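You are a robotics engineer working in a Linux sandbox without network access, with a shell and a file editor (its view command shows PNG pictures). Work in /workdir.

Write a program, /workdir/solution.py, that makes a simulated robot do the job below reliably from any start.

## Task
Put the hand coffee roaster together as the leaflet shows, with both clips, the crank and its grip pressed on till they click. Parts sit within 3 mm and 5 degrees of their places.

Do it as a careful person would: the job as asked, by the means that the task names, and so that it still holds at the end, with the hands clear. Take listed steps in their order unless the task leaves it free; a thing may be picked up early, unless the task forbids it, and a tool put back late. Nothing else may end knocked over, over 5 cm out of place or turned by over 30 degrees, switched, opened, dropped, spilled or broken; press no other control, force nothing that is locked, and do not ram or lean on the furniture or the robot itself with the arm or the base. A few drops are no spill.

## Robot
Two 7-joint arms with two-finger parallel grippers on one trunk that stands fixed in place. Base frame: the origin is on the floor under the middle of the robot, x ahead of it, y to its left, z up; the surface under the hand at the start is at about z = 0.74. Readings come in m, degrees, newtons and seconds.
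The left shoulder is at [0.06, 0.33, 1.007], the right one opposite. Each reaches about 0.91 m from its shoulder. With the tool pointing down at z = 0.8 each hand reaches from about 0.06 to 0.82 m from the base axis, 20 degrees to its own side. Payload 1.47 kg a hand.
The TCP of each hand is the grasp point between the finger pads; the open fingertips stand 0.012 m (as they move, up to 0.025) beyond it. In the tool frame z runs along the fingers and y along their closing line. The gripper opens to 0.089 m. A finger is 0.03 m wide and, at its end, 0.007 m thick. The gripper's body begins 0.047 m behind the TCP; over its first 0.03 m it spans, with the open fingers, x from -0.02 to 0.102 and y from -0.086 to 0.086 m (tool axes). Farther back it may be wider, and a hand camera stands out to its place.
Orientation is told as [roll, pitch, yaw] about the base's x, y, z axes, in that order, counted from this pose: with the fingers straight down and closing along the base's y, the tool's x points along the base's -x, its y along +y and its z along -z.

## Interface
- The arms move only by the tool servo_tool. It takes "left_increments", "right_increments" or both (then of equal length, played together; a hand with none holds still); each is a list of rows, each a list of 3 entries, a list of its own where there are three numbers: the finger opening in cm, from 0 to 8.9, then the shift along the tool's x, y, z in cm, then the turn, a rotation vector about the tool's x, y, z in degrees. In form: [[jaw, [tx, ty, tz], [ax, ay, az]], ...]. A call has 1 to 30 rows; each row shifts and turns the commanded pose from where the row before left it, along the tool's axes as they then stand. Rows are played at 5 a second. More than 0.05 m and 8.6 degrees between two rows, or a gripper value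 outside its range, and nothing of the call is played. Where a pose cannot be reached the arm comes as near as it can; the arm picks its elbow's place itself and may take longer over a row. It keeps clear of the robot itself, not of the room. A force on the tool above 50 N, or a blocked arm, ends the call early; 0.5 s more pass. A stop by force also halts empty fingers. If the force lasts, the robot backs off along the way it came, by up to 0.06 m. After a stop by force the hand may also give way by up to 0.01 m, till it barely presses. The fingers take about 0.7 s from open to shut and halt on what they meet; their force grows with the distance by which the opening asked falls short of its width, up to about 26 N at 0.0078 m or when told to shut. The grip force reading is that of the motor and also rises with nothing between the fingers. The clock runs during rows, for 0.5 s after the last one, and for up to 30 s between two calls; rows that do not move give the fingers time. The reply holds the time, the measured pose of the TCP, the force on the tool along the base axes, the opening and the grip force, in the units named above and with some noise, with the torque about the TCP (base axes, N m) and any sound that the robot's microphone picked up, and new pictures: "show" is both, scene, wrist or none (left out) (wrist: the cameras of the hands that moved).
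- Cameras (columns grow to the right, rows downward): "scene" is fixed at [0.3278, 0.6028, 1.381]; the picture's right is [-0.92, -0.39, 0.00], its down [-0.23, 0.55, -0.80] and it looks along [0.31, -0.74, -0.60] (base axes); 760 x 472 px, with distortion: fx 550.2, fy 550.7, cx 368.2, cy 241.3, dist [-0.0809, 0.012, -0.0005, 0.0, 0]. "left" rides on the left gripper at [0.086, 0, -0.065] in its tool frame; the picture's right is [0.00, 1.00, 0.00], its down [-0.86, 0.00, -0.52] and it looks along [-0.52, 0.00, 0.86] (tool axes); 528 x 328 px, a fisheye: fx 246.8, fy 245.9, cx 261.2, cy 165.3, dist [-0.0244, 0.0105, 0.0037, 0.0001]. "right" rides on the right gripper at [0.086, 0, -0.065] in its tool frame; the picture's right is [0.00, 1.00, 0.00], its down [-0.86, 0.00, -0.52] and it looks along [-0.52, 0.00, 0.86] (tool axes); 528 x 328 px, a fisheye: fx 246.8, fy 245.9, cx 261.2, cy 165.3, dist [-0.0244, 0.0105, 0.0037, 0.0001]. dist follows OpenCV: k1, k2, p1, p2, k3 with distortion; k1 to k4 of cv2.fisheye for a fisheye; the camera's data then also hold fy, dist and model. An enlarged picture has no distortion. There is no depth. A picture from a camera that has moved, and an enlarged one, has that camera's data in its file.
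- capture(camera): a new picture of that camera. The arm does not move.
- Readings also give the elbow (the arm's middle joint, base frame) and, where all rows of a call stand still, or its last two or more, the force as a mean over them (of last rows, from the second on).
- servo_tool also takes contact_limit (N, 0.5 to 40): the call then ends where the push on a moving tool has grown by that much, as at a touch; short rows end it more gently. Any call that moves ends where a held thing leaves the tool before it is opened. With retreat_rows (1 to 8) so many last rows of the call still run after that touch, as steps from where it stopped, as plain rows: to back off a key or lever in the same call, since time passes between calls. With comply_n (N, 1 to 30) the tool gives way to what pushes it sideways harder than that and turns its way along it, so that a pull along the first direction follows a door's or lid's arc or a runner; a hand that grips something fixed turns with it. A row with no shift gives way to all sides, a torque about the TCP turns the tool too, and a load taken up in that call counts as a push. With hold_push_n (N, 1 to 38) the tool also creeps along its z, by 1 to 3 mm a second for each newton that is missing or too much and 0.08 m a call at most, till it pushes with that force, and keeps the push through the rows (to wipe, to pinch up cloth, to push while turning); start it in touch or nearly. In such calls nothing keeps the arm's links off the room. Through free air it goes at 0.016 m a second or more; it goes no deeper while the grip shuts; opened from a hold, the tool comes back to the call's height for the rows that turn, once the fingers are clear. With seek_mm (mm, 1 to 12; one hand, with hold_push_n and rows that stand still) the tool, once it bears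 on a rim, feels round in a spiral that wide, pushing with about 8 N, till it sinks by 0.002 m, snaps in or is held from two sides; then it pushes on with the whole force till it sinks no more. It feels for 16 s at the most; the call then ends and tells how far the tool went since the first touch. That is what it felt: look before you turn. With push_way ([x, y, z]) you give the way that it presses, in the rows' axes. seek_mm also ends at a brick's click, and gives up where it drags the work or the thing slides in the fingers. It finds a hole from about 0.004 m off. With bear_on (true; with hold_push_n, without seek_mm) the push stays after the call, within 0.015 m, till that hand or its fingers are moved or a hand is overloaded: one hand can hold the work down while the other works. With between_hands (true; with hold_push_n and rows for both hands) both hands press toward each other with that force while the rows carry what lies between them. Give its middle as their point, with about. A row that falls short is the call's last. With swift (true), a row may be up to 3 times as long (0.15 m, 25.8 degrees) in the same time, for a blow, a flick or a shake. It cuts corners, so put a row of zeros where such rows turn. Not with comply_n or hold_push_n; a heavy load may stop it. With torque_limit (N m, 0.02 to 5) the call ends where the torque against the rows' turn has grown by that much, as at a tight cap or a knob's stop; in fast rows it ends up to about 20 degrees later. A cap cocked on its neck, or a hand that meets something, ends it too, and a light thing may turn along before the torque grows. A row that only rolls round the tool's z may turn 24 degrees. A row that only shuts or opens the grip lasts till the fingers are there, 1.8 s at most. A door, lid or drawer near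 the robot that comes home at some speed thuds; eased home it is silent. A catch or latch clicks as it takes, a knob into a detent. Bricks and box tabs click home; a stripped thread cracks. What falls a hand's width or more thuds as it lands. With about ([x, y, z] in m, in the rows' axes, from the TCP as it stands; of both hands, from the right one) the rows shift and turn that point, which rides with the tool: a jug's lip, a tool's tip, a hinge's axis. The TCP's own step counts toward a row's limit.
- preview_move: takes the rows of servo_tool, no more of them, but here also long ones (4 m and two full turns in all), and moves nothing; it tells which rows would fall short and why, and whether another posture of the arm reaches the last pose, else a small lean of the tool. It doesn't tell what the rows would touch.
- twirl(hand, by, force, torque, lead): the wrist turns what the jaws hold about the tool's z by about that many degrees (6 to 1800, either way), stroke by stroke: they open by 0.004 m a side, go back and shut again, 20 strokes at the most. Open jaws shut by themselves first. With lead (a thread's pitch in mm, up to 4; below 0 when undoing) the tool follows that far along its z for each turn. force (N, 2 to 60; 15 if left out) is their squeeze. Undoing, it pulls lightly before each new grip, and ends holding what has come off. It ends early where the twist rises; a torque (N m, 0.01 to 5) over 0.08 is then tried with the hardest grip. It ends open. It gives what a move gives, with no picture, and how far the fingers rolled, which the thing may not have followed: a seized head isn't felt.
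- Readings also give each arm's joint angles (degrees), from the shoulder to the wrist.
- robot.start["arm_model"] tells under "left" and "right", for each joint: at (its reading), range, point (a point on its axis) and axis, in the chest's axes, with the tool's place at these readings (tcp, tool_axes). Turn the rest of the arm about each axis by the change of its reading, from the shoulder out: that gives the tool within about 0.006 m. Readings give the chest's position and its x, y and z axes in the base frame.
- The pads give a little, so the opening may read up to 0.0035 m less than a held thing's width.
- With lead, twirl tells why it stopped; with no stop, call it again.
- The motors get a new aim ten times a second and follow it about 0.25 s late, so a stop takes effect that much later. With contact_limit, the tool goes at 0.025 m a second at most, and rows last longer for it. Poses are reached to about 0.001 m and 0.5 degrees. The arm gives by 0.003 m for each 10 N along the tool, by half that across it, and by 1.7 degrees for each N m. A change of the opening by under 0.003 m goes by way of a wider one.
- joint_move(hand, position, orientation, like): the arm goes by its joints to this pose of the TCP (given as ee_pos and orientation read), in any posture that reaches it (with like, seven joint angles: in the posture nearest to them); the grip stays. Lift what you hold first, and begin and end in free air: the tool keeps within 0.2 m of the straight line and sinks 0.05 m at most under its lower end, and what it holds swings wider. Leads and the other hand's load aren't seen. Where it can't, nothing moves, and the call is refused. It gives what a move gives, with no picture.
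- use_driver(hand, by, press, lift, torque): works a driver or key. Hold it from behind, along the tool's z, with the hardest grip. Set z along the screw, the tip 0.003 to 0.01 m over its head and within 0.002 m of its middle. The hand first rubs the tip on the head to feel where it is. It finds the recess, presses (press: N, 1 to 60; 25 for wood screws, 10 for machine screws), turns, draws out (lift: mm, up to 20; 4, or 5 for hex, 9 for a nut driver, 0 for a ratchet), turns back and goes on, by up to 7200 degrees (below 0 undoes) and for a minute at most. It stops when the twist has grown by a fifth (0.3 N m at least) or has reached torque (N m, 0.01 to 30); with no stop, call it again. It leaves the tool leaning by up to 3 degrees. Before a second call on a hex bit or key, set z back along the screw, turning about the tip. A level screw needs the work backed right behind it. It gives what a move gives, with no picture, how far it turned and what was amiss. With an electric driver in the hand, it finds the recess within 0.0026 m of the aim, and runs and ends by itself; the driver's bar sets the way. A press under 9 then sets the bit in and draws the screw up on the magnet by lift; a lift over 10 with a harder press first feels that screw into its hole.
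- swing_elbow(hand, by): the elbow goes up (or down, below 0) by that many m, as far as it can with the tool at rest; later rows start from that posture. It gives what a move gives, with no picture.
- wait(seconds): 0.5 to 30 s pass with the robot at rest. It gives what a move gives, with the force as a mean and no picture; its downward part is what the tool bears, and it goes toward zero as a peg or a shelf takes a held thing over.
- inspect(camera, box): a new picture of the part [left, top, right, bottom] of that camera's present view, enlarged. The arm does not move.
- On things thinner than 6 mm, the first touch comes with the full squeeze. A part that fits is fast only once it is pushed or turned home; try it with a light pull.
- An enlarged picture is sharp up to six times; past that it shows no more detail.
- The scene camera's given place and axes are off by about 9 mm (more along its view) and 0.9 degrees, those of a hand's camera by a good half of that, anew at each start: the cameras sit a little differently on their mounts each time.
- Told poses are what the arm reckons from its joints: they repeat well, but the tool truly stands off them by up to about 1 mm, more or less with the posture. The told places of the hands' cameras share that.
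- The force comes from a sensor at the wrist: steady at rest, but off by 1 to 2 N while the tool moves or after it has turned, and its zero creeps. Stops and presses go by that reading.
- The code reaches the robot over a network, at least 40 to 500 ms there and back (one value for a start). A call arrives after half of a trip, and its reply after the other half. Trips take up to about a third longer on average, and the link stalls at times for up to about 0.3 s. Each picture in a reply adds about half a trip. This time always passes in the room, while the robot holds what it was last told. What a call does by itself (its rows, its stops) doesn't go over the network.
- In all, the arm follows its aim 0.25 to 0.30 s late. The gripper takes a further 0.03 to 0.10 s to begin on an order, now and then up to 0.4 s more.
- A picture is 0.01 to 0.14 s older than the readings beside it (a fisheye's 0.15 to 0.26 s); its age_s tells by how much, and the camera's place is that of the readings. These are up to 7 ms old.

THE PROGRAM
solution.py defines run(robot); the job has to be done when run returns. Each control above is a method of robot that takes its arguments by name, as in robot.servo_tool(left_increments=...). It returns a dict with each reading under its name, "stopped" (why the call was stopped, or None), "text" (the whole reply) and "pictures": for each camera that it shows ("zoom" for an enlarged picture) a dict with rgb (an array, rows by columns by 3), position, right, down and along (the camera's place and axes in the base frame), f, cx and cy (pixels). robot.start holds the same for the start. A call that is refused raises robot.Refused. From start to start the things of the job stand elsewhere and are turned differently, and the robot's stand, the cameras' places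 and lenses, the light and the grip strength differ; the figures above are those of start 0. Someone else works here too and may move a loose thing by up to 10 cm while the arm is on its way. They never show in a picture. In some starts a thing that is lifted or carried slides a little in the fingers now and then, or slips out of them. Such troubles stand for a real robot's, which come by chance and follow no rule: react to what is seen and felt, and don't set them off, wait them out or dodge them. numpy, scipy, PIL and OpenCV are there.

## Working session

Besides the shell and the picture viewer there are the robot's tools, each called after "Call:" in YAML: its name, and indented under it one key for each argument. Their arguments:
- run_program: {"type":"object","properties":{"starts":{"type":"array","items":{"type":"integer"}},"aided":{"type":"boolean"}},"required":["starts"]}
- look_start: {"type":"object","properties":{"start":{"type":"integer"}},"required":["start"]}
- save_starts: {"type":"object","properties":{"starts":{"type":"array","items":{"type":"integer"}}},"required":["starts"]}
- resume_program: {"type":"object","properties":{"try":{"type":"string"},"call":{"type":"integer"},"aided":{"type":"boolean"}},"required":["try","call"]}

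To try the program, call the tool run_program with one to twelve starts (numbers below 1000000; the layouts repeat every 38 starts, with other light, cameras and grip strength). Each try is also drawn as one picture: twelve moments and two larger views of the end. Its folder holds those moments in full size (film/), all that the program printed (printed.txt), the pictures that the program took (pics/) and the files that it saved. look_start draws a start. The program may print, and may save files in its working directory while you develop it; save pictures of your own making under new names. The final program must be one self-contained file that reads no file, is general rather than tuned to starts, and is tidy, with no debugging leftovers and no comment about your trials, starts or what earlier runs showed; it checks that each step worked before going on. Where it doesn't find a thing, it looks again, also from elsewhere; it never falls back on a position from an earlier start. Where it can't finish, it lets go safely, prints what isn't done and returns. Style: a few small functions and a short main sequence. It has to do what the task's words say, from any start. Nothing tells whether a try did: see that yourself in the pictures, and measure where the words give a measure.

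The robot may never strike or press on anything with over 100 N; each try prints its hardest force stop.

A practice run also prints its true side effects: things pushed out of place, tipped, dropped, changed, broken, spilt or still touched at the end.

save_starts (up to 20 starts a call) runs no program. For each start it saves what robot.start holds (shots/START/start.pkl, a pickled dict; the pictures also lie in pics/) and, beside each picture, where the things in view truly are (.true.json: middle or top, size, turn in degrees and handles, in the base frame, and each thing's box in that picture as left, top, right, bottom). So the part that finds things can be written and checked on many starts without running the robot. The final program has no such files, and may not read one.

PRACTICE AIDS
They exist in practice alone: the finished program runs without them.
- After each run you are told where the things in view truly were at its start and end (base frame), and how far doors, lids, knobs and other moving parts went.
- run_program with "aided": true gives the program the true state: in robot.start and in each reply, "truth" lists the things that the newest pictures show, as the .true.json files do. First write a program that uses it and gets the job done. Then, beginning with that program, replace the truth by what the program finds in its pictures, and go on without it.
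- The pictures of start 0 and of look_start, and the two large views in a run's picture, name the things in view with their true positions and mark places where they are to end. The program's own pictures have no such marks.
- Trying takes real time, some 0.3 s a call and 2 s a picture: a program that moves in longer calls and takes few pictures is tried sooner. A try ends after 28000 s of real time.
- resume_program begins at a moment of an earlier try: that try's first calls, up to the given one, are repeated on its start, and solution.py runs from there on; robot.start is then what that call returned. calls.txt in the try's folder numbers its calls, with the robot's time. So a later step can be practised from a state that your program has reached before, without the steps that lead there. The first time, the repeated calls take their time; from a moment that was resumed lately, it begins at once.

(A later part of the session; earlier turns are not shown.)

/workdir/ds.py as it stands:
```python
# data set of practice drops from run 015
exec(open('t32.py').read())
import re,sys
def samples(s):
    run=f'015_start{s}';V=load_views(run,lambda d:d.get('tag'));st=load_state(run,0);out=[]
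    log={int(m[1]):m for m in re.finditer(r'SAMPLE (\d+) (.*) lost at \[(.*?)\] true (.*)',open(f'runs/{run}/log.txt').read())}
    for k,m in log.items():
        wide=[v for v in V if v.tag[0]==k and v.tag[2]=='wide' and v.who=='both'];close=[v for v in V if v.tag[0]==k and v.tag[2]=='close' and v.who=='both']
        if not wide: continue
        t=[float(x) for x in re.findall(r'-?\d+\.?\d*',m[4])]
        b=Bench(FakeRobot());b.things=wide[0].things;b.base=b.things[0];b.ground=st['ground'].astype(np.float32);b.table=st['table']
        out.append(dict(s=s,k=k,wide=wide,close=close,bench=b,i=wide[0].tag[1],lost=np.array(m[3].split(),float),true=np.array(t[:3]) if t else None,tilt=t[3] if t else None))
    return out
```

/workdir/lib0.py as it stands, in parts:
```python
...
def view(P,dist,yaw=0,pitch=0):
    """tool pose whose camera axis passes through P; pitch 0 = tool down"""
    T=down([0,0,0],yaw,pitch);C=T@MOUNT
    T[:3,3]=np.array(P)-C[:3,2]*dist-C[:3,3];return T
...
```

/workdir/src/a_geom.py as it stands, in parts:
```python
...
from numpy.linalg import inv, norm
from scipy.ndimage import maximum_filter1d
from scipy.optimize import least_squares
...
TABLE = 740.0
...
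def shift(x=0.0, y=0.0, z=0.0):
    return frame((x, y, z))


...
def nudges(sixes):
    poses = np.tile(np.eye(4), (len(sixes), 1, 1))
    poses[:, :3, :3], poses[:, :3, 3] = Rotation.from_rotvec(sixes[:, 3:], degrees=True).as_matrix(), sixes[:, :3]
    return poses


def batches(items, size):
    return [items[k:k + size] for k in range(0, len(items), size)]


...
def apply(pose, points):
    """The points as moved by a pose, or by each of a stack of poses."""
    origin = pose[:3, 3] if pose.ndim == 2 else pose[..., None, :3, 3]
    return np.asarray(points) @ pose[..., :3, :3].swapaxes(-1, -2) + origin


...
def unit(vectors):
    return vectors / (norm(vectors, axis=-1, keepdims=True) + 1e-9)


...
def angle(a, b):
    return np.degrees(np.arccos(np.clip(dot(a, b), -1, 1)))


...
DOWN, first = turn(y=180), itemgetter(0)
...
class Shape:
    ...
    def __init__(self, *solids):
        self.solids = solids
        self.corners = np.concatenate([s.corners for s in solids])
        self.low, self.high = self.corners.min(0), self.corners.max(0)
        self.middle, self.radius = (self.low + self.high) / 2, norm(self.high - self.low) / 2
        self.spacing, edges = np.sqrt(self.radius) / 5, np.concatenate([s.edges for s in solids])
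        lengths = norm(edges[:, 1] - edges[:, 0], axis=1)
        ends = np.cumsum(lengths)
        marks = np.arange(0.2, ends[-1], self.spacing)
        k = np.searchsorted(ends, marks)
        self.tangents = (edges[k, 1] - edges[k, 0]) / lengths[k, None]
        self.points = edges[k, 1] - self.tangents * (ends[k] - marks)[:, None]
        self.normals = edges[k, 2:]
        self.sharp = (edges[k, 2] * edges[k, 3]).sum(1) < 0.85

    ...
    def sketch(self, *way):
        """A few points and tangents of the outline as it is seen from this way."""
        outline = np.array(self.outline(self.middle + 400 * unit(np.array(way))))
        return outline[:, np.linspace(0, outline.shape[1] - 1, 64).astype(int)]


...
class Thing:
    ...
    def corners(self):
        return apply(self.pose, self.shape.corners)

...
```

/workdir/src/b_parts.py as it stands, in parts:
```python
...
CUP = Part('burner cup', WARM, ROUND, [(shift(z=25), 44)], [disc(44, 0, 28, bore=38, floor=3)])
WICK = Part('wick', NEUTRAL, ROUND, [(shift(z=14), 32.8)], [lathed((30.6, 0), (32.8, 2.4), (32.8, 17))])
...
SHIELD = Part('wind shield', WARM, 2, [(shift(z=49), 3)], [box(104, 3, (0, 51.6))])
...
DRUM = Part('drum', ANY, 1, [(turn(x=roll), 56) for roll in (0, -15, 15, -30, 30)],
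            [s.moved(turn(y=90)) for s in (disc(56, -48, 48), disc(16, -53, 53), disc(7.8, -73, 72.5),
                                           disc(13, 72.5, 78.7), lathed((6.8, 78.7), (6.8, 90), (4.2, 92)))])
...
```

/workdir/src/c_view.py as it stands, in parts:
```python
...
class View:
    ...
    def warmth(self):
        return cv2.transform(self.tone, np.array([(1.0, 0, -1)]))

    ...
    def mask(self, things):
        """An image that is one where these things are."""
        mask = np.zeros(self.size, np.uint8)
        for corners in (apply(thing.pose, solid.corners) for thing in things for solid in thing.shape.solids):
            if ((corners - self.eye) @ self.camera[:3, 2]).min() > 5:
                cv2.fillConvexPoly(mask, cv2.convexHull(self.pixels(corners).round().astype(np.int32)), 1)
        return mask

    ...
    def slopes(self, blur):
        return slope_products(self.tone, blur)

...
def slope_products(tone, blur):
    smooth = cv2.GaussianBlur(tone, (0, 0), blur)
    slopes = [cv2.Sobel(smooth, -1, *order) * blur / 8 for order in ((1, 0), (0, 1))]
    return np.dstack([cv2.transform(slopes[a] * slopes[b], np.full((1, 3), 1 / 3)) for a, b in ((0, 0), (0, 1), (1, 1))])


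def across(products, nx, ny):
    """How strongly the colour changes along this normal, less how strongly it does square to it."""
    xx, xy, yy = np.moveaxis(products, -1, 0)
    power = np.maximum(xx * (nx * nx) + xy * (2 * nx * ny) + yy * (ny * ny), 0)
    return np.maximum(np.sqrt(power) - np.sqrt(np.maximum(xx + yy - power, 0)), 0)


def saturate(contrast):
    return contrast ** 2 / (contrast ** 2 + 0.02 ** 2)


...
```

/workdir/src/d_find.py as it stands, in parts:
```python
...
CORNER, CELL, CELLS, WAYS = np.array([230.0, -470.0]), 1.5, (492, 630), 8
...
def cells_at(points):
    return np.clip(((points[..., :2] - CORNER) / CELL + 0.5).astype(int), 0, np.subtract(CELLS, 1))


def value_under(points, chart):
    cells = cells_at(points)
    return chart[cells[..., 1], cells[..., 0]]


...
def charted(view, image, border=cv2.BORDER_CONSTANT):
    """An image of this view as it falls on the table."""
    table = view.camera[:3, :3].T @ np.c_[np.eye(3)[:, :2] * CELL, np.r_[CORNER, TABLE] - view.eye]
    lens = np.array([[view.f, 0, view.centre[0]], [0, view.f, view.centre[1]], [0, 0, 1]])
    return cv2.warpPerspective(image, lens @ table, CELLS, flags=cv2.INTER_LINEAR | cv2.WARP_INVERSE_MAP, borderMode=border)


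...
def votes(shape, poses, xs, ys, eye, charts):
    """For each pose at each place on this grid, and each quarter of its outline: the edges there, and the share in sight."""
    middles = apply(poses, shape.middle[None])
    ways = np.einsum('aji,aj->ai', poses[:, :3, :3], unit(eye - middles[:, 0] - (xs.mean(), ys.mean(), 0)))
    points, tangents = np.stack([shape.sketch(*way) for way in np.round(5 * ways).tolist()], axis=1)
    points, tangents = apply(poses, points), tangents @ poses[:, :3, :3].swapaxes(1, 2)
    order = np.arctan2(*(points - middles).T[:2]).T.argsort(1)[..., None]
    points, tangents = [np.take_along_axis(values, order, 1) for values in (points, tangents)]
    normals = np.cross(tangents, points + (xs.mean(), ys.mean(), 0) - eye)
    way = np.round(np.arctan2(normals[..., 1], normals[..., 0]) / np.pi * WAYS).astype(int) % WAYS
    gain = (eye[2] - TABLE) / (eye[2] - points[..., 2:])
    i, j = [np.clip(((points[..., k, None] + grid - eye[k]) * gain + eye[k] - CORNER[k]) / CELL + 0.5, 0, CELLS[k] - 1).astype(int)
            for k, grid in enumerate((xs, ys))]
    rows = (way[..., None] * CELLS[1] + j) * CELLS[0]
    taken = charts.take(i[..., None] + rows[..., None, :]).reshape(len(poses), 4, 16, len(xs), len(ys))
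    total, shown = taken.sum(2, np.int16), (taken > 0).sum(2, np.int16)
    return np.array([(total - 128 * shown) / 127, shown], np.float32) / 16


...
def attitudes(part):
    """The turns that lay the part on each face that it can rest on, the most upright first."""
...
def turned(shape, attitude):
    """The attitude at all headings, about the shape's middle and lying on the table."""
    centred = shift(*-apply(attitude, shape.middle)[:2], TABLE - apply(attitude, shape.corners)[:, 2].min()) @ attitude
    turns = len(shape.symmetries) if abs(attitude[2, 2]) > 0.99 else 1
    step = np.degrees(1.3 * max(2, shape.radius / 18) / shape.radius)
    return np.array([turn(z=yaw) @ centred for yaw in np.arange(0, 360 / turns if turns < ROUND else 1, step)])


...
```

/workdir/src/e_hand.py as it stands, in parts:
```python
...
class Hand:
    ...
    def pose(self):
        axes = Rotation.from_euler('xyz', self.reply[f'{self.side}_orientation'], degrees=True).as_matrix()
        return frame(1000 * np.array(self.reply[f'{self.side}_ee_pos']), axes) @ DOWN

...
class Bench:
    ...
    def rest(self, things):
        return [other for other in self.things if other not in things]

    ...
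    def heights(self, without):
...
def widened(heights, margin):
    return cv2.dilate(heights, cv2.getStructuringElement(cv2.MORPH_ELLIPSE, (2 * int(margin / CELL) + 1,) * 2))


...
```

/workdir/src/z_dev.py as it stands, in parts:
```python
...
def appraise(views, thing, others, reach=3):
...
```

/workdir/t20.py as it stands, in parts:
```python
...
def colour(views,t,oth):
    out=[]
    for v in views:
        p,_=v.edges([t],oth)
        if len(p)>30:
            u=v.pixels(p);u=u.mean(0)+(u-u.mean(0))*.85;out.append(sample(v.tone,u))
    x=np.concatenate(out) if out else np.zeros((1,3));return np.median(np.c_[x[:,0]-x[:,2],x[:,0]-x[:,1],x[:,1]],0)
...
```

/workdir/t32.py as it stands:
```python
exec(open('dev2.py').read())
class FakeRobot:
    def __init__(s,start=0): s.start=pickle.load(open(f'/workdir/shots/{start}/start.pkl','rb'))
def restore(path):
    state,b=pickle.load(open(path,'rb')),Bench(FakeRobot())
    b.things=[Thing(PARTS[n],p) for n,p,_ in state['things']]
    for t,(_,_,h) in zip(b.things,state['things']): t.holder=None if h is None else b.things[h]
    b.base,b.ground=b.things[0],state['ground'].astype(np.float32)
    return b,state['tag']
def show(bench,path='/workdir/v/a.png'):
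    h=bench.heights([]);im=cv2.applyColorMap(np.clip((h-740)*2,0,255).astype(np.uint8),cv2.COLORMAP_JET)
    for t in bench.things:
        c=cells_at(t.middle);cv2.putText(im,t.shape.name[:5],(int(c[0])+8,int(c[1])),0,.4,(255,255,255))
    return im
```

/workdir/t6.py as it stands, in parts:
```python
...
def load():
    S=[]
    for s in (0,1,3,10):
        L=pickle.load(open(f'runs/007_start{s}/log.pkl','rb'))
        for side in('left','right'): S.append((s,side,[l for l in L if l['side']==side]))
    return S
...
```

View /workdir/v/a.png

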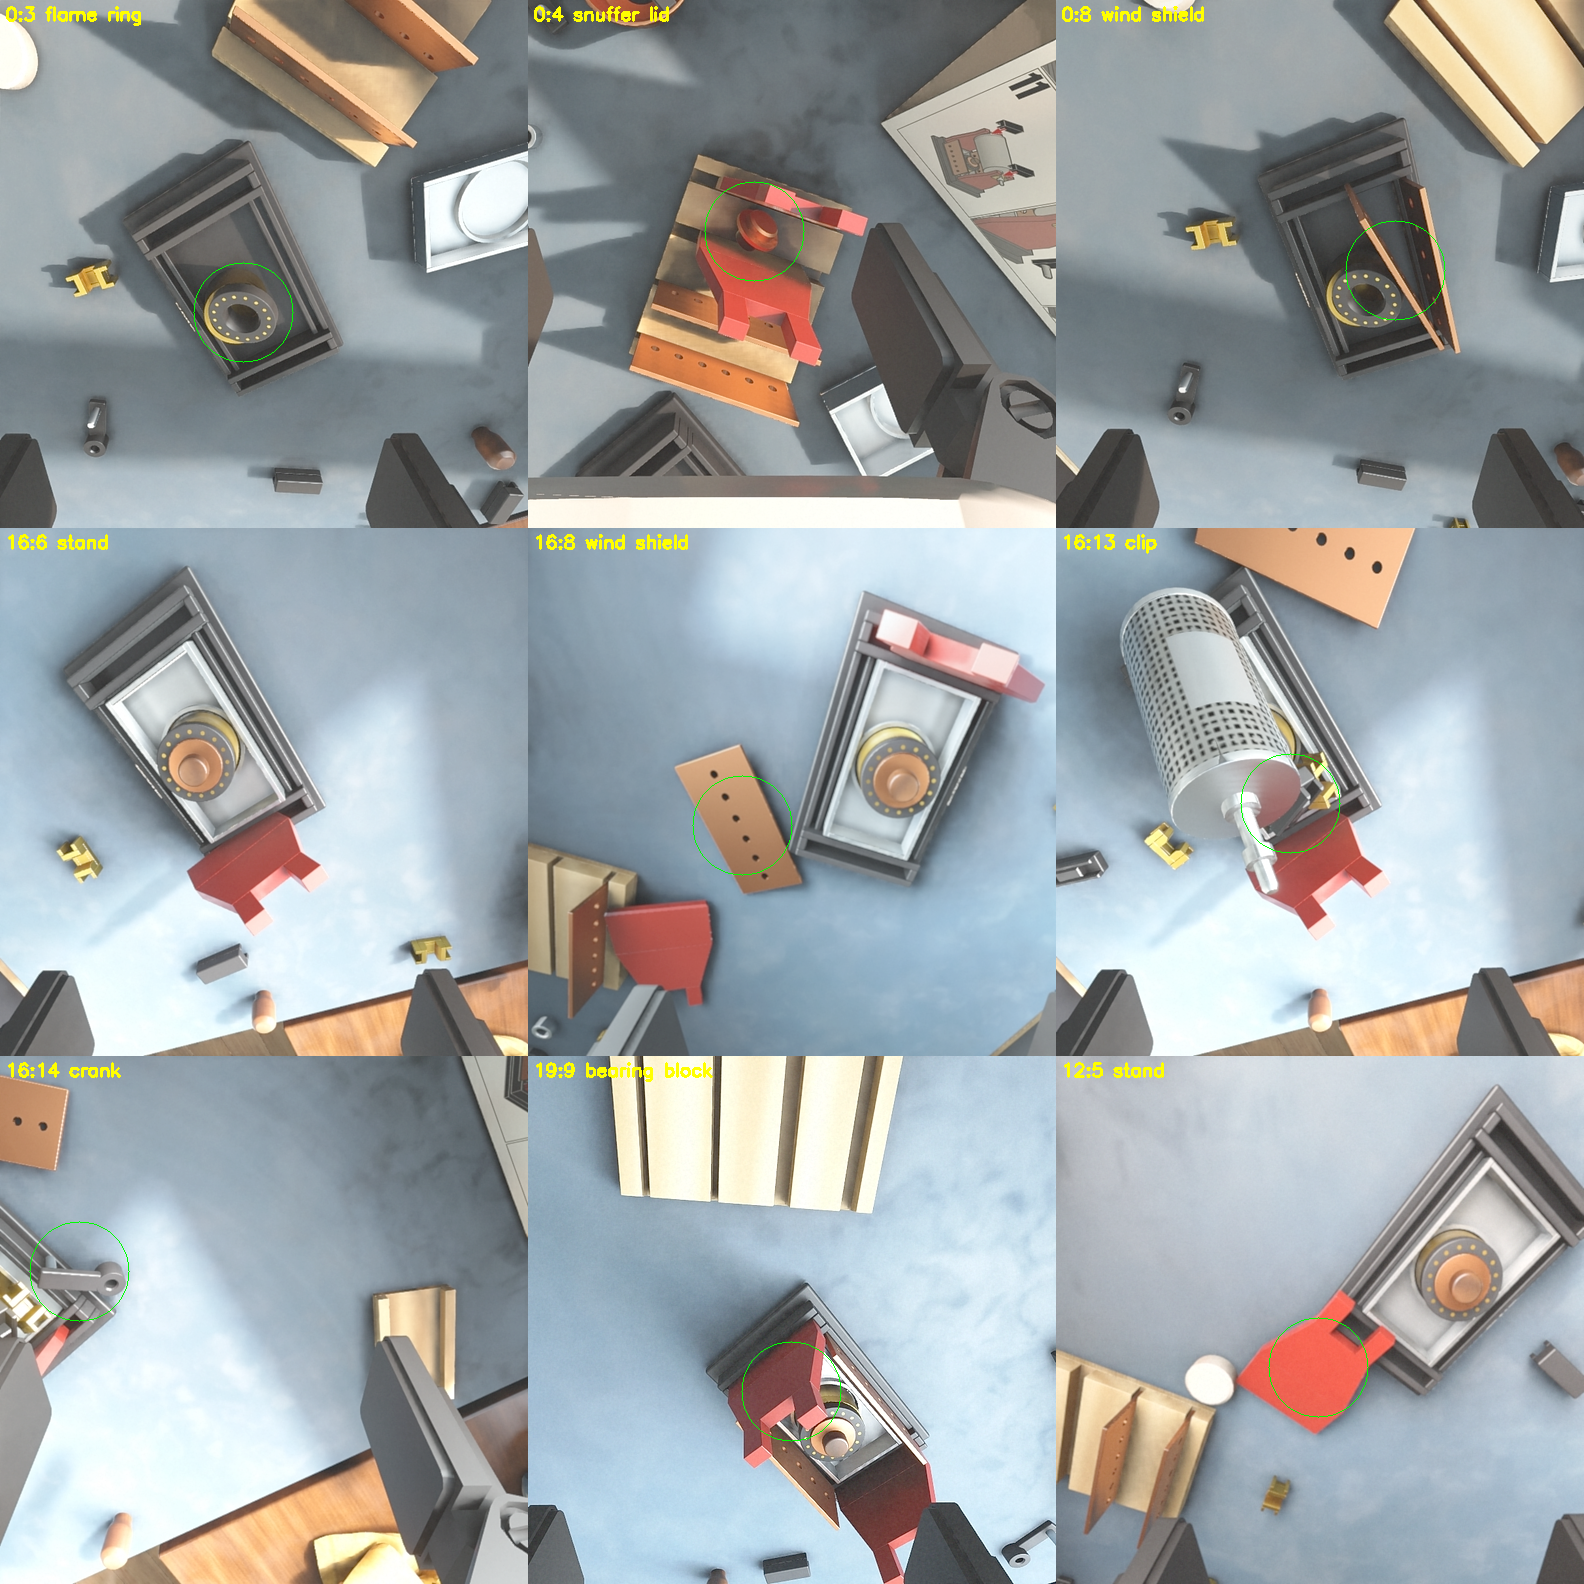

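```bash
cd /workdir && cat > src/d_hunt.py <<'E'


# ---------------------------------------------------------------- finding a part that has fallen

def chart_places(points, tangents, eye):
    """Where these points of edges fall in the edge charts of a view from this eye."""
    rays = points - eye
    x, y = [tangents[..., k] * rays[..., 2] - tangents[..., 2] * rays[..., k] for k in (0, 1)]
    cells = cells_at(eye + rays * ((TABLE - eye[2]) / rays[..., 2:]))
    return (np.arctan2(-x, y) * (WAYS / np.pi) + WAYS + 0.5).astype(int) % WAYS, cells[..., 1], cells[..., 0]


def new_edges(view, others):
    """For each of several directions: a chart of the edges that the known things do not account for."""
    products = slope_products(charted(view, view.tone, cv2.BORDER_REPLICATE), 0.7)
    shown = cv2.erode(charted(view, 1 - view.mask(view.limbs)), np.ones((3, 3)))
    known = np.zeros((WAYS, *shown.shape), bool)
    known[chart_places(*view.edges(others), view.eye)] = True
    known = maximum_filter(known, 3, mode='wrap')
    return [saturate(across(products, np.cos(a), np.sin(a)) / 1.5) * shown * np.float32(1 - 0.8 * old)
            for a, old in zip(np.pi * np.arange(WAYS, dtype=np.float32) / WAYS, known)]


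def fitness(shape, poses, eye, charts):
    """How well the outline of the shape in each pose lies on the charted edges."""
    ways = np.einsum('aji,aj->ai', poses[:, :3, :3], unit(eye - apply(poses, shape.middle[None])[:, 0]))
    codes, which = np.unique((np.round(5 * ways).astype(int) + 5) @ (121, 11, 1), return_inverse=True)
    sketches = np.array([shape.sketch(c // 121 - 5, c // 11 % 11 - 5, c % 11 - 5)[:, ::2] for c in codes.tolist()], np.float32)
    points, tangents = (sketches[which] @ poses[:, None, :3, :3].swapaxes(2, 3)).swapaxes(0, 1)
    return charts[chart_places(points + poses[:, None, :3, 3], tangents, eye.astype(np.float32))].mean(1)


def rested(shape, poses, floors):
    """The poses raised or lowered till the shape lies on what is under it; the floors bound that from both sides."""
    points = apply(poses, shape.props)
    poses[:, 2, 3] += np.clip(0, *[(value_under(points, floor) - points[..., 2]).max(1) for floor in floors])
    return poses


def best_of_each(keys, scores, quota):
    """The indices of the best few among those that share a key, the best first."""
    order = np.lexsort((-scores, keys))
    order = order[np.arange(len(order)) - np.searchsorted(keys[order], keys[order]) < quota]
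    return order[np.argsort(-scores[order])]


def hunt(views, shape, others, heights, centre):
    """Poses of any attitude in which the views may show the shape; guesses about the centre are bred and sifted."""
    rng, middle, size = np.random.default_rng(), shift(*shape.middle), shape.radius
    edges, floors = [new_edges(view, others) for view in views], (-widened(-heights, 4) - 1.5, widened(heights, 3) - 1.5)
    lying = np.concatenate([turned(shape, attitude) for attitude in attitudes(shape)])[:, :3, :3]

    def guesses(places):
        poses = nudges(np.c_[places, np.zeros_like(places)])
        tilts = rng.normal(size=places.shape) * rng.choice((0, 0, 12, 25, 100, 100), (len(places), 1))
        poses[:, :3, :3] = Rotation.from_rotvec(tilts, degrees=True).as_matrix() @ rng.choice(lying, len(places))
        return poses @ inv(middle)

    poses = guesses(rng.normal((*centre[:2], TABLE + 20), (70, 70, 40), (N0, 3)))
    for grain, count, fresh in SCHEDULE:
        blur = max(size * grain, 0.9) / CELL
        charts = [np.array([cv2.GaussianBlur(e, (0, 0), blur) - SUB * cv2.blur(e, (int(6 * blur + 4),) * 2) for e in some]) for some in edges]
        for _ in range(REP):
            poses = np.concatenate([rested(shape, some, floors) for some in batches(poses.astype(np.float32), 2000)])
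            scores = np.concatenate([sum(fitness(shape, some, view.eye, chart) for view, chart in zip(views, charts)) for some in batches(poses, 2000)])
            middles = apply(poses, shape.middle[None])[:, 0]
            cells = (middles[:, :2] // (size / 2)) @ (1e3, 1)
            turns = np.round(2.5 * poses[:, :3, 2 * shape.round:3].reshape(len(poses), -1))
            keep = best_of_each(cells + turns @ np.sqrt(np.arange(turns.shape[1]) + 1.5) % 1, scores, 1)
            keep = keep[best_of_each(cells[keep], scores[keep], count // QUOTA)][:count]
            best, parents = poses[keep], np.repeat(poses[keep], KIDS // len(keep), 0)
            steps = rng.normal(size=(len(parents), 6)) * rng.uniform(0.2, 1.5, (len(parents), 1)) * grain * np.repeat((size, 80), 3)
            poses = np.concatenate([best, parents @ middle @ nudges(steps) @ inv(middle),
                                    guesses(rng.choice(middles[keep], fresh) + rng.normal(size=(fresh, 3)) * size / 5)])
    return best, scores[keep]


N0, SUB, REP, QUOTA, KIDS = 60000, 0.7, 3, 10, 15000
SCHEDULE = ((0.14, 1500, 20000), (0.1, 1000, 20000), (0.07, 500, 10000), (0.05, 250, 0), (0.03, 120, 0))
E
python3 - <<'E'
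p='/workdir/src/a_geom.py';s=open(p).read()
s=s.replace("from scipy.ndimage import maximum_filter1d","from scipy.ndimage import maximum_filter, maximum_filter1d")
s=s.replace('''        self.spacing, edges =''','''        self.props = self.corners[np.unique((self.corners @ np.array(list(product((-1, -0.4, 0.4, 1), repeat=3))).T).argmax(0))]
        self.spacing, edges =''')
open(p,'w').write(s)
E
cat > t63.py <<'E'
exec(open('ds.py').read())
exec(os.environ.get('SET',''))
def tilt_of(shape,pose):
    t=angle(pose[:3,0 if shape is DRUM else 2],np.array([0,0,1.]));return abs(t-90) if shape is DRUM else t
res={}
for s in map(int,sys.argv[1:]):
    for d in samples(s):
        b=d['bench'];th=b.things[d['i']]
        for i,p in res.get(s,{}).items(): b.things[i].pose=p
        if d['true'] is None: continue
        t0=time.process_time();others=b.rest([th])
        poses,sc=hunt(d['wide'],th.shape,others,b.heights([th]),d['lost'])
        m=apply(poses,th.shape.middle[None])[:,0];e=norm(m-d['true'],axis=1);te=np.array([abs(tilt_of(th.shape,p)-d['tilt']) for p in poses])
        if th.shape in (WICK,SHIELD,CUP): te=np.minimum(te,np.array([abs(180-tilt_of(th.shape,p)-d['tilt']) for p in poses]))
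        ok=np.flatnonzero((e<5)&(te<12))
        print(s,d['k'],th.shape.name[:8],len(d['wide']),'v z%.0f t%.0f'%(d['true'][2]-740,d['tilt']),'rank',ok[0] if len(ok) else None,'top %.2f'%(sc[0]/len(d['wide'])),'e %.0f %.0f'%(e[0],te[0]),'true %.2f'%(sc[ok[0]]/len(d['wide'])) if len(ok) else '','cpu %.0f'%(time.process_time()-t0),flush=True)
        if len(ok): res.setdefault(s,{})[d['i']]=poses[ok[0]].astype(float)
E
export OMP_NUM_THREADS=1 OPENBLAS_NUM_THREADS=1; (timeout 280 python3 t63.py 12 > o1.txt 2>&1 &) ; timeout 280 python3 t63.py 16 5 > o2.txt 2>&1; sleep 2; cat o1.txt o2.txt
```

```text
12 0 chaff pa 3 v z21 t0 rank 1 top 0.19 e 25 164 true 0.18 cpu 9
12 1 burner c 3 v z28 t0 rank 0 top 0.27 e 2 5 true 0.27 cpu 9
12 2 wick 3 v z9 t180 rank 0 top 0.45 e 2 3 true 0.45 cpu 8
12 3 flame ri 3 v z43 t0 rank None top 0.26 e 6 2  cpu 8
12 4 snuffer  3 v z54 t0 rank 0 top 0.30 e 1 5 true 0.30 cpu 9
12 5 stand 3 v z21 t71 rank 0 top 0.29 e 4 1 true 0.29 cpu 9
/workdir/src/d_hunt.py:9: RuntimeWarning: divide by zero encountered in divide
  cells = cells_at(eye + rays * ((TABLE - eye[2]) / rays[..., 2:]))
/workdir/src/d_hunt.py:9: RuntimeWarning: invalid value encountered in multiply
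  cells = cells_at(eye + rays * ((TABLE - eye[2]) / rays[..., 2:]))
/workdir/src/d_find.py:10: RuntimeWarning: invalid value encountered in cast
  return np.clip(((points[..., :2] - CORNER) / CELL + 0.5).astype(int), 0, np.subtract(CELLS, 1))
12 6 stand 2 v z76 t0 rank 0 top 0.33 e 1 2 true 0.33 cpu 5
12 7 wind shi 3 v z20 t90 rank 0 top 0.36 e 1 4 true 0.36 cpu 8
12 8 wind shi 3 v z32 t2 rank None top 0.26 e 137 79  cpu 7
12 9 bearing  3 v z7 t90 rank 4 top 0.24 e 5 79 true 0.23 cpu 7
12 10 bearing  3 v z36 t0 rank None top 0.22 e 5 140  cpu 7
12 11 drum 3 v z28 t0 rank 0 top 0.17 e 2 0 true 0.17 cpu 9
12 12 clip 3 v z8 t90 rank 0 top 0.29 e 4 1 true 0.29 cpu 5
12 13 clip 3 v z53 t0 rank None top 0.22 e 103 79  cpu 5
12 14 crank 3 v z9 t90 rank 0 top 0.30 e 2 3 true 0.30 cpu 7
16 6 stand 3 v z14 t93 rank None top 0.29 e 300 71  cpu 9
16 7 wind shi 3 v z32 t5 rank 13 top 0.22 e 50 66 true 0.20 cpu 8
16 8 wind shi 3 v z7 t78 rank 0 top 0.38 e 2 1 true 0.38 cpu 8
16 9 bearing  3 v z7 t90 rank 0 top 0.26 e 2 3 true 0.26 cpu 7
16 10 bearing  3 v z129 t57 rank None top 0.20 e 87 22  cpu 7
16 12 clip 3 v z9 t180 rank 1 top 0.26 e 3 59 true 0.26 cpu 8
16 13 clip 3 v z47 t112 rank None top 0.24 e 134 62  cpu 8
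16 14 crank 3 v z14 t151 rank 0 top 0.26 e 4 3 true 0.26 cpu 9
5 5 stand 3 v z19 t106 rank 0 top 0.34 e 1 1 true 0.34 cpu 7
5 6 stand 3 v z4 t90 rank 0 top 0.35 e 2 0 true 0.35 cpu 8
5 7 wind shi 3 v z32 t3 rank None top 0.31 e 140 20  cpu 7
5 8 wind shi 3 v z1 t90 rank 0 top 0.42 e 2 1 true 0.42 cpu 7
5 9 bearing  3 v z8 t0 rank 8 top 0.27 e 7 74 true 0.26 cpu 5
5 10 bearing  3 v z36 t0 rank None top 0.21 e 6 98  cpu 5
5 11 drum 3 v z33 t0 rank 32 top 0.14 e 47 20 true 0.13 cpu 8
5 12 clip 3 v z9 t0 rank 1 top 0.31 e 4 67 true 0.30 cpu 5
5 13 clip 3 v z8 t90 rank 7 top 0.29 e 3 50 true 0.28 cpu 6
5 14 crank 3 v z9 t90 rank 0 top 0.27 e 3 10 true 0.27 cpu 6
```

```bash
cd /workdir && cat > src/d_hunt.py <<'E'


# ---------------------------------------------------------------- finding a part that has fallen

def edge_places(view, points, tangents):
    """The direction, row and column at which the view shows each of these points of edges."""
    (x, y, z), (u, v, w) = np.moveaxis(points, -1, 0), np.moveaxis(tangents, -1, 0)
    way = (np.arctan2(x * w - u * z, v * z - y * w) * (WAYS / np.pi) + WAYS + 0.5).astype(int) % WAYS
    return way, *[np.clip(view.f * side / np.maximum(z, 1) + centre + 0.5, 0, size - 1).astype(int)
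                  for side, centre, size in zip((y, x), view.centre[::-1].tolist(), view.size)]


def new_edges(view, others):
    """For each of several directions: an image of the edges that the known things do not account for."""
    points, tangents = view.edges(others)
    known, shown = np.zeros((WAYS, *view.size), bool), cv2.erode(1 - view.mask(view.limbs), np.ones((7, 7)))
    known[edge_places(view, apply(inv(view.camera), points), tangents @ view.camera[:3, :3])] = True
    known = maximum_filter(known, (3, *[2 * round(KW * view.f / 280) + 1] * 2), mode='wrap')
    return [saturate(across(view.slopes(1.0), np.cos(a), np.sin(a)) / SAT) * shown * np.float32(1 - KD * old)
            for a, old in zip(np.pi * np.arange(WAYS, dtype=np.float32) / WAYS, known)]


def fitness(shape, poses, view, images):
    """How well the outline of the shape in each pose lies on the edges of these images."""
    poses = (inv(view.camera) @ poses).astype(np.float32)
    ways = np.einsum('aji,aj->ai', poses[:, :3, :3], unit(-apply(poses, shape.middle[None])[:, 0]))
    codes, which = np.unique((np.round(5 * ways).astype(int) + 5) @ (121, 11, 1), return_inverse=True)
    sketches = np.array([shape.sketch(c // 121 - 5, c // 11 % 11 - 5, c % 11 - 5)[:, ::SKIP] for c in codes.tolist()], np.float32)
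    points, tangents = (sketches[which] @ poses[:, None, :3, :3].swapaxes(2, 3)).swapaxes(0, 1)
    return images[edge_places(view, points + poses[:, None, :3, 3], tangents)].mean(1)


def rested(shape, poses, floors):
    """The poses raised or lowered till the shape lies on what is under it; the floors bound that from both sides."""
    points = apply(poses, shape.props)
    poses[:, 2, 3] += np.clip(0, *[(value_under(points, floor) - points[..., 2]).max(1) for floor in floors])
    return poses


def best_of_each(keys, scores, quota):
    """The indices of the best few among those that share a key, the best first."""
    order = np.lexsort((-scores, keys))
    order = order[np.arange(len(order)) - np.searchsorted(keys[order], keys[order]) < quota]
    return order[np.argsort(-scores[order])]


def hunt(views, shape, others, heights, centre, spread):
    """Poses of any attitude in which the views may show the shape; guesses about the centre are bred and sifted."""
    rng, middle, size = np.random.default_rng(), shift(*shape.middle), shape.radius
    edges, floors = [new_edges(view, others) for view in views], (-widened(-heights, 4) - 1.5, widened(heights, 3) - 1.5)
    lying = np.concatenate([turned(shape, attitude) for attitude in attitudes(shape)])[:, :3, :3]

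    def guesses(places):
        poses = nudges(np.c_[places, np.zeros_like(places)])
        tilts = rng.normal(size=places.shape) * rng.choice((0, 0, 12, 25, 100, 100), (len(places), 1))
        poses[:, :3, :3] = Rotation.from_rotvec(tilts, degrees=True).as_matrix() @ rng.choice(lying, len(places))
        return poses @ inv(middle)

    poses = guesses(rng.normal(centre, (spread, spread, 40), (N0, 3)))
    for grain, count, fresh in SCHEDULE:
        blurs = [size * grain * view.f / 280 for view in views]
        images = [np.array([(cv2.GaussianBlur(e, (0, 0), blur) - SUB * cv2.blur(e, (int(6 * blur + 8),) * 2)) for e in some]) for some, blur in zip(edges, blurs)]
        for _ in range(REP):
            poses = np.concatenate([rested(shape, some, floors) for some in batches(poses, 2000)])
            scores = np.concatenate([sum(fitness(shape, some, *seen) for seen in zip(views, images)) for some in batches(poses, 2000)])
            middles = apply(poses, shape.middle[None])[:, 0]
            cells = (middles[:, :2] // (size / 2)) @ (1e3, 1)
            turns = np.round(2.5 * poses[:, :3, 2 * shape.round:3].reshape(len(poses), -1))
            keep = best_of_each(cells + turns @ np.sqrt(np.arange(turns.shape[1]) + 1.5) % 1, scores, 1)
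            keep = keep[best_of_each(cells[keep], scores[keep], count * QUOTA / spread)][:count]
            best, parents = poses[keep], np.repeat(poses[keep], KIDS // len(keep), 0)
            steps = rng.normal(size=(len(parents), 6)) * rng.uniform(0.2, 1.5, (len(parents), 1)) * grain * np.repeat((size, 80), 3)
            poses = np.concatenate([best, parents @ middle @ nudges(steps) @ inv(middle),
                                    guesses(rng.choice(middles[keep], fresh) + rng.normal(size=(fresh, 3)) * size / 5)])
    return best, scores[keep]


N0, SUB, REP, QUOTA, KIDS, KW, KD, SAT, SKIP = 60000, 0.7, 3, 7, 15000, 1.5, 0.8, 1.5, 2
SCHEDULE = ((0.12, 1500, 20000), (0.08, 1000, 20000), (0.055, 500, 10000), (0.035, 250, 0), (0.02, 120, 0))
E
cat > t63.py <<'E'
exec(open('ds.py').read())
exec(os.environ.get('SET',''))
def tilt_of(shape,pose):
    t=angle(pose[:3,0 if shape is DRUM else 2],np.array([0,0,1.]));return abs(t-90) if shape is DRUM else t
def errs(th,poses,d):
    m=apply(poses,th.shape.middle[None])[:,0];e=norm(m-d['true'],axis=1);te=np.array([abs(tilt_of(th.shape,p)-d['tilt']) for p in poses])
    if th.shape in (WICK,SHIELD): te=np.minimum(te,np.array([abs(180-tilt_of(th.shape,p)-d['tilt']) for p in poses]))
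    return e,te
def known(s,b):
    f=f'ds_{s}.pkl';return pickle.load(open(f,'rb')) if os.path.exists(f) else {}
if __name__=='__main__' and not globals().get('LIB'):
  for s in map(int,sys.argv[1:]):
    res={};out={}
    for d in samples(s):
        b=d['bench'];th=b.things[d['i']]
        for i,p in res.items(): b.things[i].pose=p
        if d['true'] is None: continue
        t0=time.process_time();others=b.rest([th]);row=f"{s} {d['k']} {th.shape.name[:7]} {len(d['wide'])}v z{d['true'][2]-740:.0f} t{d['tilt']:.0f}"
        for views,c,sp in ((d['wide'],np.r_[d['lost'][:2],760],70),(d['close'],d['true']+(3,-3,0),10)):
            if not views: continue
            poses,sc=hunt(views,th.shape,others,b.heights([th]),c,sp);e,te=errs(th,poses,d);sc/=len(views)
            ok=np.flatnonzero((e<5)&(te<12)) if sp<20 else np.flatnonzero(e<12)
            row+=f" | rank {ok[0] if len(ok) else None} top {sc[0]:.2f} e {e[0]:.0f} {te[0]:.0f}"+(f" true {sc[ok[0]]:.2f}" if len(ok) and ok[0] else '')
            out[d['k'],sp]=poses,sc
        print(row,'cpu %.0f'%(time.process_time()-t0),flush=True)
        if len(ok): res[d['i']]=poses[ok[0]].astype(float)
    pickle.dump((res,out),open(f'ds_{s}.pkl','wb'))
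E
export OMP_NUM_THREADS=1 OPENBLAS_NUM_THREADS=1; (timeout 400 python3 t63.py 12 > o1.txt 2>&1 &) ; timeout 400 python3 t63.py 16 5 > o2.txt 2>&1; sleep 2; cat o1.txt o2.txt
```

```text
12 0 chaff p 3v z21 t0 | rank 0 top 0.20 e 10 169 | rank 4 top 0.16 e 8 163 true 0.15 cpu 10
12 1 burner  3v z28 t0 | rank 0 top 0.24 e 4 11 | rank 1 top 0.20 e 1 179 true 0.20 cpu 10
12 2 wick 3v z9 t180 | rank 0 top 0.47 e 2 3 | rank 0 top 0.31 e 2 5 cpu 11
12 3 flame r 3v z43 t0 | rank 35 top 0.33 e 324 130 true 0.26 | rank 0 top 0.17 e 3 8 cpu 13
12 4 snuffer 3v z54 t0 | rank 0 top 0.41 e 1 4 | rank 0 top 0.35 e 1 3 cpu 12
12 5 stand 3v z21 t71 | rank 0 top 0.25 e 7 8 | rank 18 top 0.19 e 8 8 true 0.18 cpu 11
12 6 stand 2v z76 t0 | rank None top 0.26 e 150 107 | rank 0 top 0.32 e 1 1 cpu 7
12 7 wind sh 3v z20 t90 | rank 0 top 0.35 e 1 2 | rank 0 top 0.29 e 1 5 cpu 10
12 8 wind sh 3v z32 t2 | rank 0 top 0.27 e 1 1 | rank 0 top 0.20 e 2 0 cpu 10
12 9 bearing 3v z7 t90 | rank 0 top 0.28 e 2 7 | rank 0 top 0.23 e 3 5 cpu 9
12 10 bearing 3v z36 t0 | rank None top 0.28 e 207 135 | rank 3 top 0.19 e 2 171 true 0.18 cpu 8
12 11 drum 3v z28 t0 | rank 0 top 0.18 e 1 0 | rank 0 top 0.16 e 1 0 cpu 14
12 12 clip 3v z8 t90 | rank 0 top 0.33 e 4 2 | rank 0 top 0.26 e 4 5 cpu 10
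12 13 clip 3v z53 t0 | rank None top 0.28 e 252 55 | rank 0 top 0.19 e 1 3 cpu 11
12 14 crank 3v z9 t90 | rank 0 top 0.34 e 1 1 | rank 0 top 0.25 e 1 5 cpu 13
16 6 stand 3v z14 t93 | rank None top 0.29 e 299 72 | rank 0 top 0.19 e 3 2 cpu 10
16 7 wind sh 3v z32 t5 | rank 0 top 0.22 e 3 1 | rank 0 top 0.17 e 2 1 cpu 10
16 8 wind sh 3v z7 t78 | rank 0 top 0.45 e 1 0 | rank 0 top 0.36 e 2 1 cpu 9
16 9 bearing 3v z7 t90 | rank 0 top 0.31 e 1 1 | rank 0 top 0.33 e 1 1 cpu 10
16 10 bearing 3v z129 t57 | rank None top 0.23 e 249 38 | rank None top 0.16 e 96 113 cpu 9
16 12 clip 3v z9 t180 | rank 0 top 0.30 e 2 5 | rank 0 top 0.21 e 0 1 cpu 9
16 13 clip 3v z47 t112 | rank None top 0.32 e 189 22 | rank 10 top 0.16 e 46 5 true 0.14 cpu 10
16 14 crank 3v z14 t151 | rank 110 top 0.31 e 15 113 true 0.21 | rank 0 top 0.24 e 3 3 cpu 12
5 5 stand 3v z19 t106 | rank 0 top 0.37 e 0 0 | rank 0 top 0.30 e 0 1 cpu 10
5 6 stand 3v z4 t90 | rank 0 top 0.36 e 1 0 | rank 0 top 0.32 e 1 0 cpu 10
5 7 wind sh 3v z32 t3 | rank 66 top 0.31 e 140 20 true 0.22 | rank 1 top 0.17 e 29 70 true 0.17 cpu 10
5 8 wind sh 3v z1 t90 | rank 0 top 0.49 e 1 0 | rank 0 top 0.40 e 1 0 cpu 11
5 9 bearing 3v z8 t0 | rank 0 top 0.33 e 2 4 | rank 0 top 0.27 e 1 2 cpu 9
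5 10 bearing 3v z36 t0 | rank 0 top 0.25 e 1 6 | rank 0 top 0.24 e 1 2 cpu 9
5 11 drum 3v z33 t0 | rank None top 0.20 e 364 4 | rank 21 top 0.14 e 66 20 true 0.13 cpu 15
5 12 clip 3v z9 t0 | rank 0 top 0.34 e 1 1 | rank 0 top 0.28 e 1 1 cpu 9
5 13 clip 3v z8 t90 | rank 0 top 0.36 e 0 2 | rank 0 top 0.30 e 2 7 cpu 9
5 14 crank 3v z9 t90 | rank 0 top 0.33 e 0 2 | rank 0 top 0.26 e 1 3 cpu 12
```

```bash
cd /workdir && python3 - <<'E'
p='/workdir/src/d_hunt.py';s=open(p).read()
s=s.replace('''def new_edges(view, others):
    """For each of several directions: an image of the edges that the known things do not account for."""
    points, tangents = view.edges(others)
    known, shown = np.zeros((WAYS, *view.size), bool), cv2.erode(1 - view.mask(view.limbs), np.ones((7, 7)))
''','''def new_edges(view, colour, others):
    """For each of several directions: an image of the edges beside this colour that the known things do not account for."""
    (points, tangents), warmth, shown = view.edges(others), cv2.blur(view.warmth, (3, 3)), 1 - view.mask(view.limbs)
    suits = cv2.inRange(warmth - np.percentile(warmth[shown > 0], 30), colour[0], colour[1] + 0.1)
    shown = cv2.erode(shown, np.ones((7, 7))) * (GATE + (1 - GATE) * cv2.dilate(suits, np.ones((7, 7))) / np.float32(255))
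    known = np.zeros((WAYS, *view.size), bool)
''')
s=s.replace("def hunt(views, shape, others, heights, centre, spread):","def hunt(views, shape, others, heights, allowed, centre, spread):")
s=s.replace("[new_edges(view, others) for view in views]","[new_edges(view, shape.colour, others) for view in views]")
s=s.replace('''            middles = apply(poses, shape.middle[None])[:, 0]
''','''            middles = apply(poses, shape.middle[None])[:, 0]
            scores *= value_under(middles, allowed) / (1 + (norm((middles - centre)[:, :2], axis=1) / (PRI * spread)) ** 2)
''')
s+="GATE, PRI = 0.4, 3.5\n"
open(p,'w').write(s)
s=open('t63.py').read()
s=s.replace("b.heights([th]),c,sp)","b.heights([th]),b.table,c,sp)")
open('t63.py','w').write(s)
E
export OMP_NUM_THREADS=1 OPENBLAS_NUM_THREADS=1; (python3 t63.py 12 0 2 9 15 18 > o1.txt 2>&1 &) ; (python3 t63.py 16 5 10 13 17 19 > o2.txt 2>&1 &); sleep 400; wc -l o1.txt o2.txt
```

```text
  24 o1.txt
  25 o2.txt
  49 total
```

```bash
cd /workdir
sleep 560; wc -l o1.txt o2.txt
```

```text
  63 o1.txt
  55 o2.txt
 118 total
```

```bash
cd /workdir; pgrep -fa t63; cat o1.txt o2.txt | grep -v "| rank 0 top [0-9.]* e [0-9]* [0-9]* | rank 0 " | sed 's/ cpu.*//'; cat o1.txt o2.txt | wc -l
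```

```text
12 0 chaff p 3v z21 t0 | rank 0 top 0.20 e 2 1 | rank 2 top 0.15 e 8 163 true 0.15
12 5 stand 3v z21 t71 | rank 0 top 0.26 e 5 6 | rank 31 top 0.19 e 6 6 true 0.16
12 10 bearing 3v z36 t0 | rank 0 top 0.25 e 2 15 | rank 3 top 0.19 e 1 175 true 0.18
0 0 chaff p 3v z11 t0 | rank 0 top 0.35 e 0 180 | rank 10 top 0.28 e 1 180 true 0.21
0 1 burner  3v z24 t0 | rank 0 top 0.38 e 1 178 | rank 1 top 0.31 e 2 180 true 0.29
0 7 wind sh 3v z36 t4 | rank 23 top 0.20 e 109 72 true 0.18 | rank 0 top 0.13 e 1 2
0 9 bearing 3v z36 t0 | rank 0 top 0.29 e 5 134 | rank None top 0.18 e 5 47
0 13 clip 3v z9 t0 | rank 0 top 0.26 e 6 15 | rank 5 top 0.20 e 7 89 true 0.18
2 2 wick 3v z26 t0 | rank 0 top 0.30 e 2 2 | rank 6 top 0.21 e 3 13 true 0.19
2 12 clip 3v z9 t180 | rank 0 top 0.30 e 3 20 | rank 38 top 0.20 e 9 56 true 0.17
15 12 clip 3v z9 t180 | rank 0 top 0.29 e 2 11 | rank 3 top 0.18 e 7 76 true 0.18
18 7 wind sh 1v z1 t90 | rank 24 top 0.38 e 70 8 true 0.32 | rank 1 top 0.31 e 5 3 true 0.31
18 8 wind sh 3v z32 t4 | rank 14 top 0.24 e 39 73 true 0.22 | rank 0 top 0.15 e 1 0
18 13 clip 3v z124 t0 | rank None top 0.26 e 102 92 | rank 0 top 0.23 e 1 2
16 6 stand 3v z14 t93 | rank None top 0.30 e 299 72 | rank 0 top 0.20 e 1 1
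16 10 bearing 3v z129 t57 | rank None top 0.20 e 88 23 | rank None top 0.14 e 90 23
16 13 clip 3v z47 t112 | rank None top 0.20 e 66 30 | rank 16 top 0.13 e 11 34 true 0.12
5 7 wind sh 3v z32 t3 | rank 15 top 0.25 e 29 71 true 0.22 | rank 1 top 0.15 e 8 13 true 0.14
5 11 drum 3v z33 t0 | rank 16 top 0.13 e 66 20 true 0.12 | rank 0 top 0.13 e 4 1
10 3 flame r 3v z43 t0 | rank 0 top 0.23 e 2 14 | rank 1 top 0.15 e 2 17 true 0.13
10 12 clip 3v z53 t0 | rank None top 0.22 e 62 103 | rank 0 top 0.14 e 1 2
10 13 clip 3v z9 t0 | rank None top 0.30 e 133 14 | rank 0 top 0.23 e 1 1
13 0 chaff p 3v z36 t3 | rank 0 top 0.26 e 1 173 | rank 35 top 0.19 e 2 175 true 0.13
13 1 burner  3v z35 t16 | rank 7 top 0.18 e 16 148 true 0.18 | rank None top 0.13 e 11 149
13 4 snuffer 3v z38 t30 | rank 0 top 0.31 e 12 3 | rank 49 top 0.18 e 11 5 true 0.14
17 12 clip 3v z32 t153 | rank None top 0.24 e 77 42 | rank 7 top 0.14 e 1 124 true 0.12
19 8 wind sh 3v z45 t10 | rank 0 top 0.20 e 11 19 | rank 4 top 0.14 e 11 18 true 0.13
118
```

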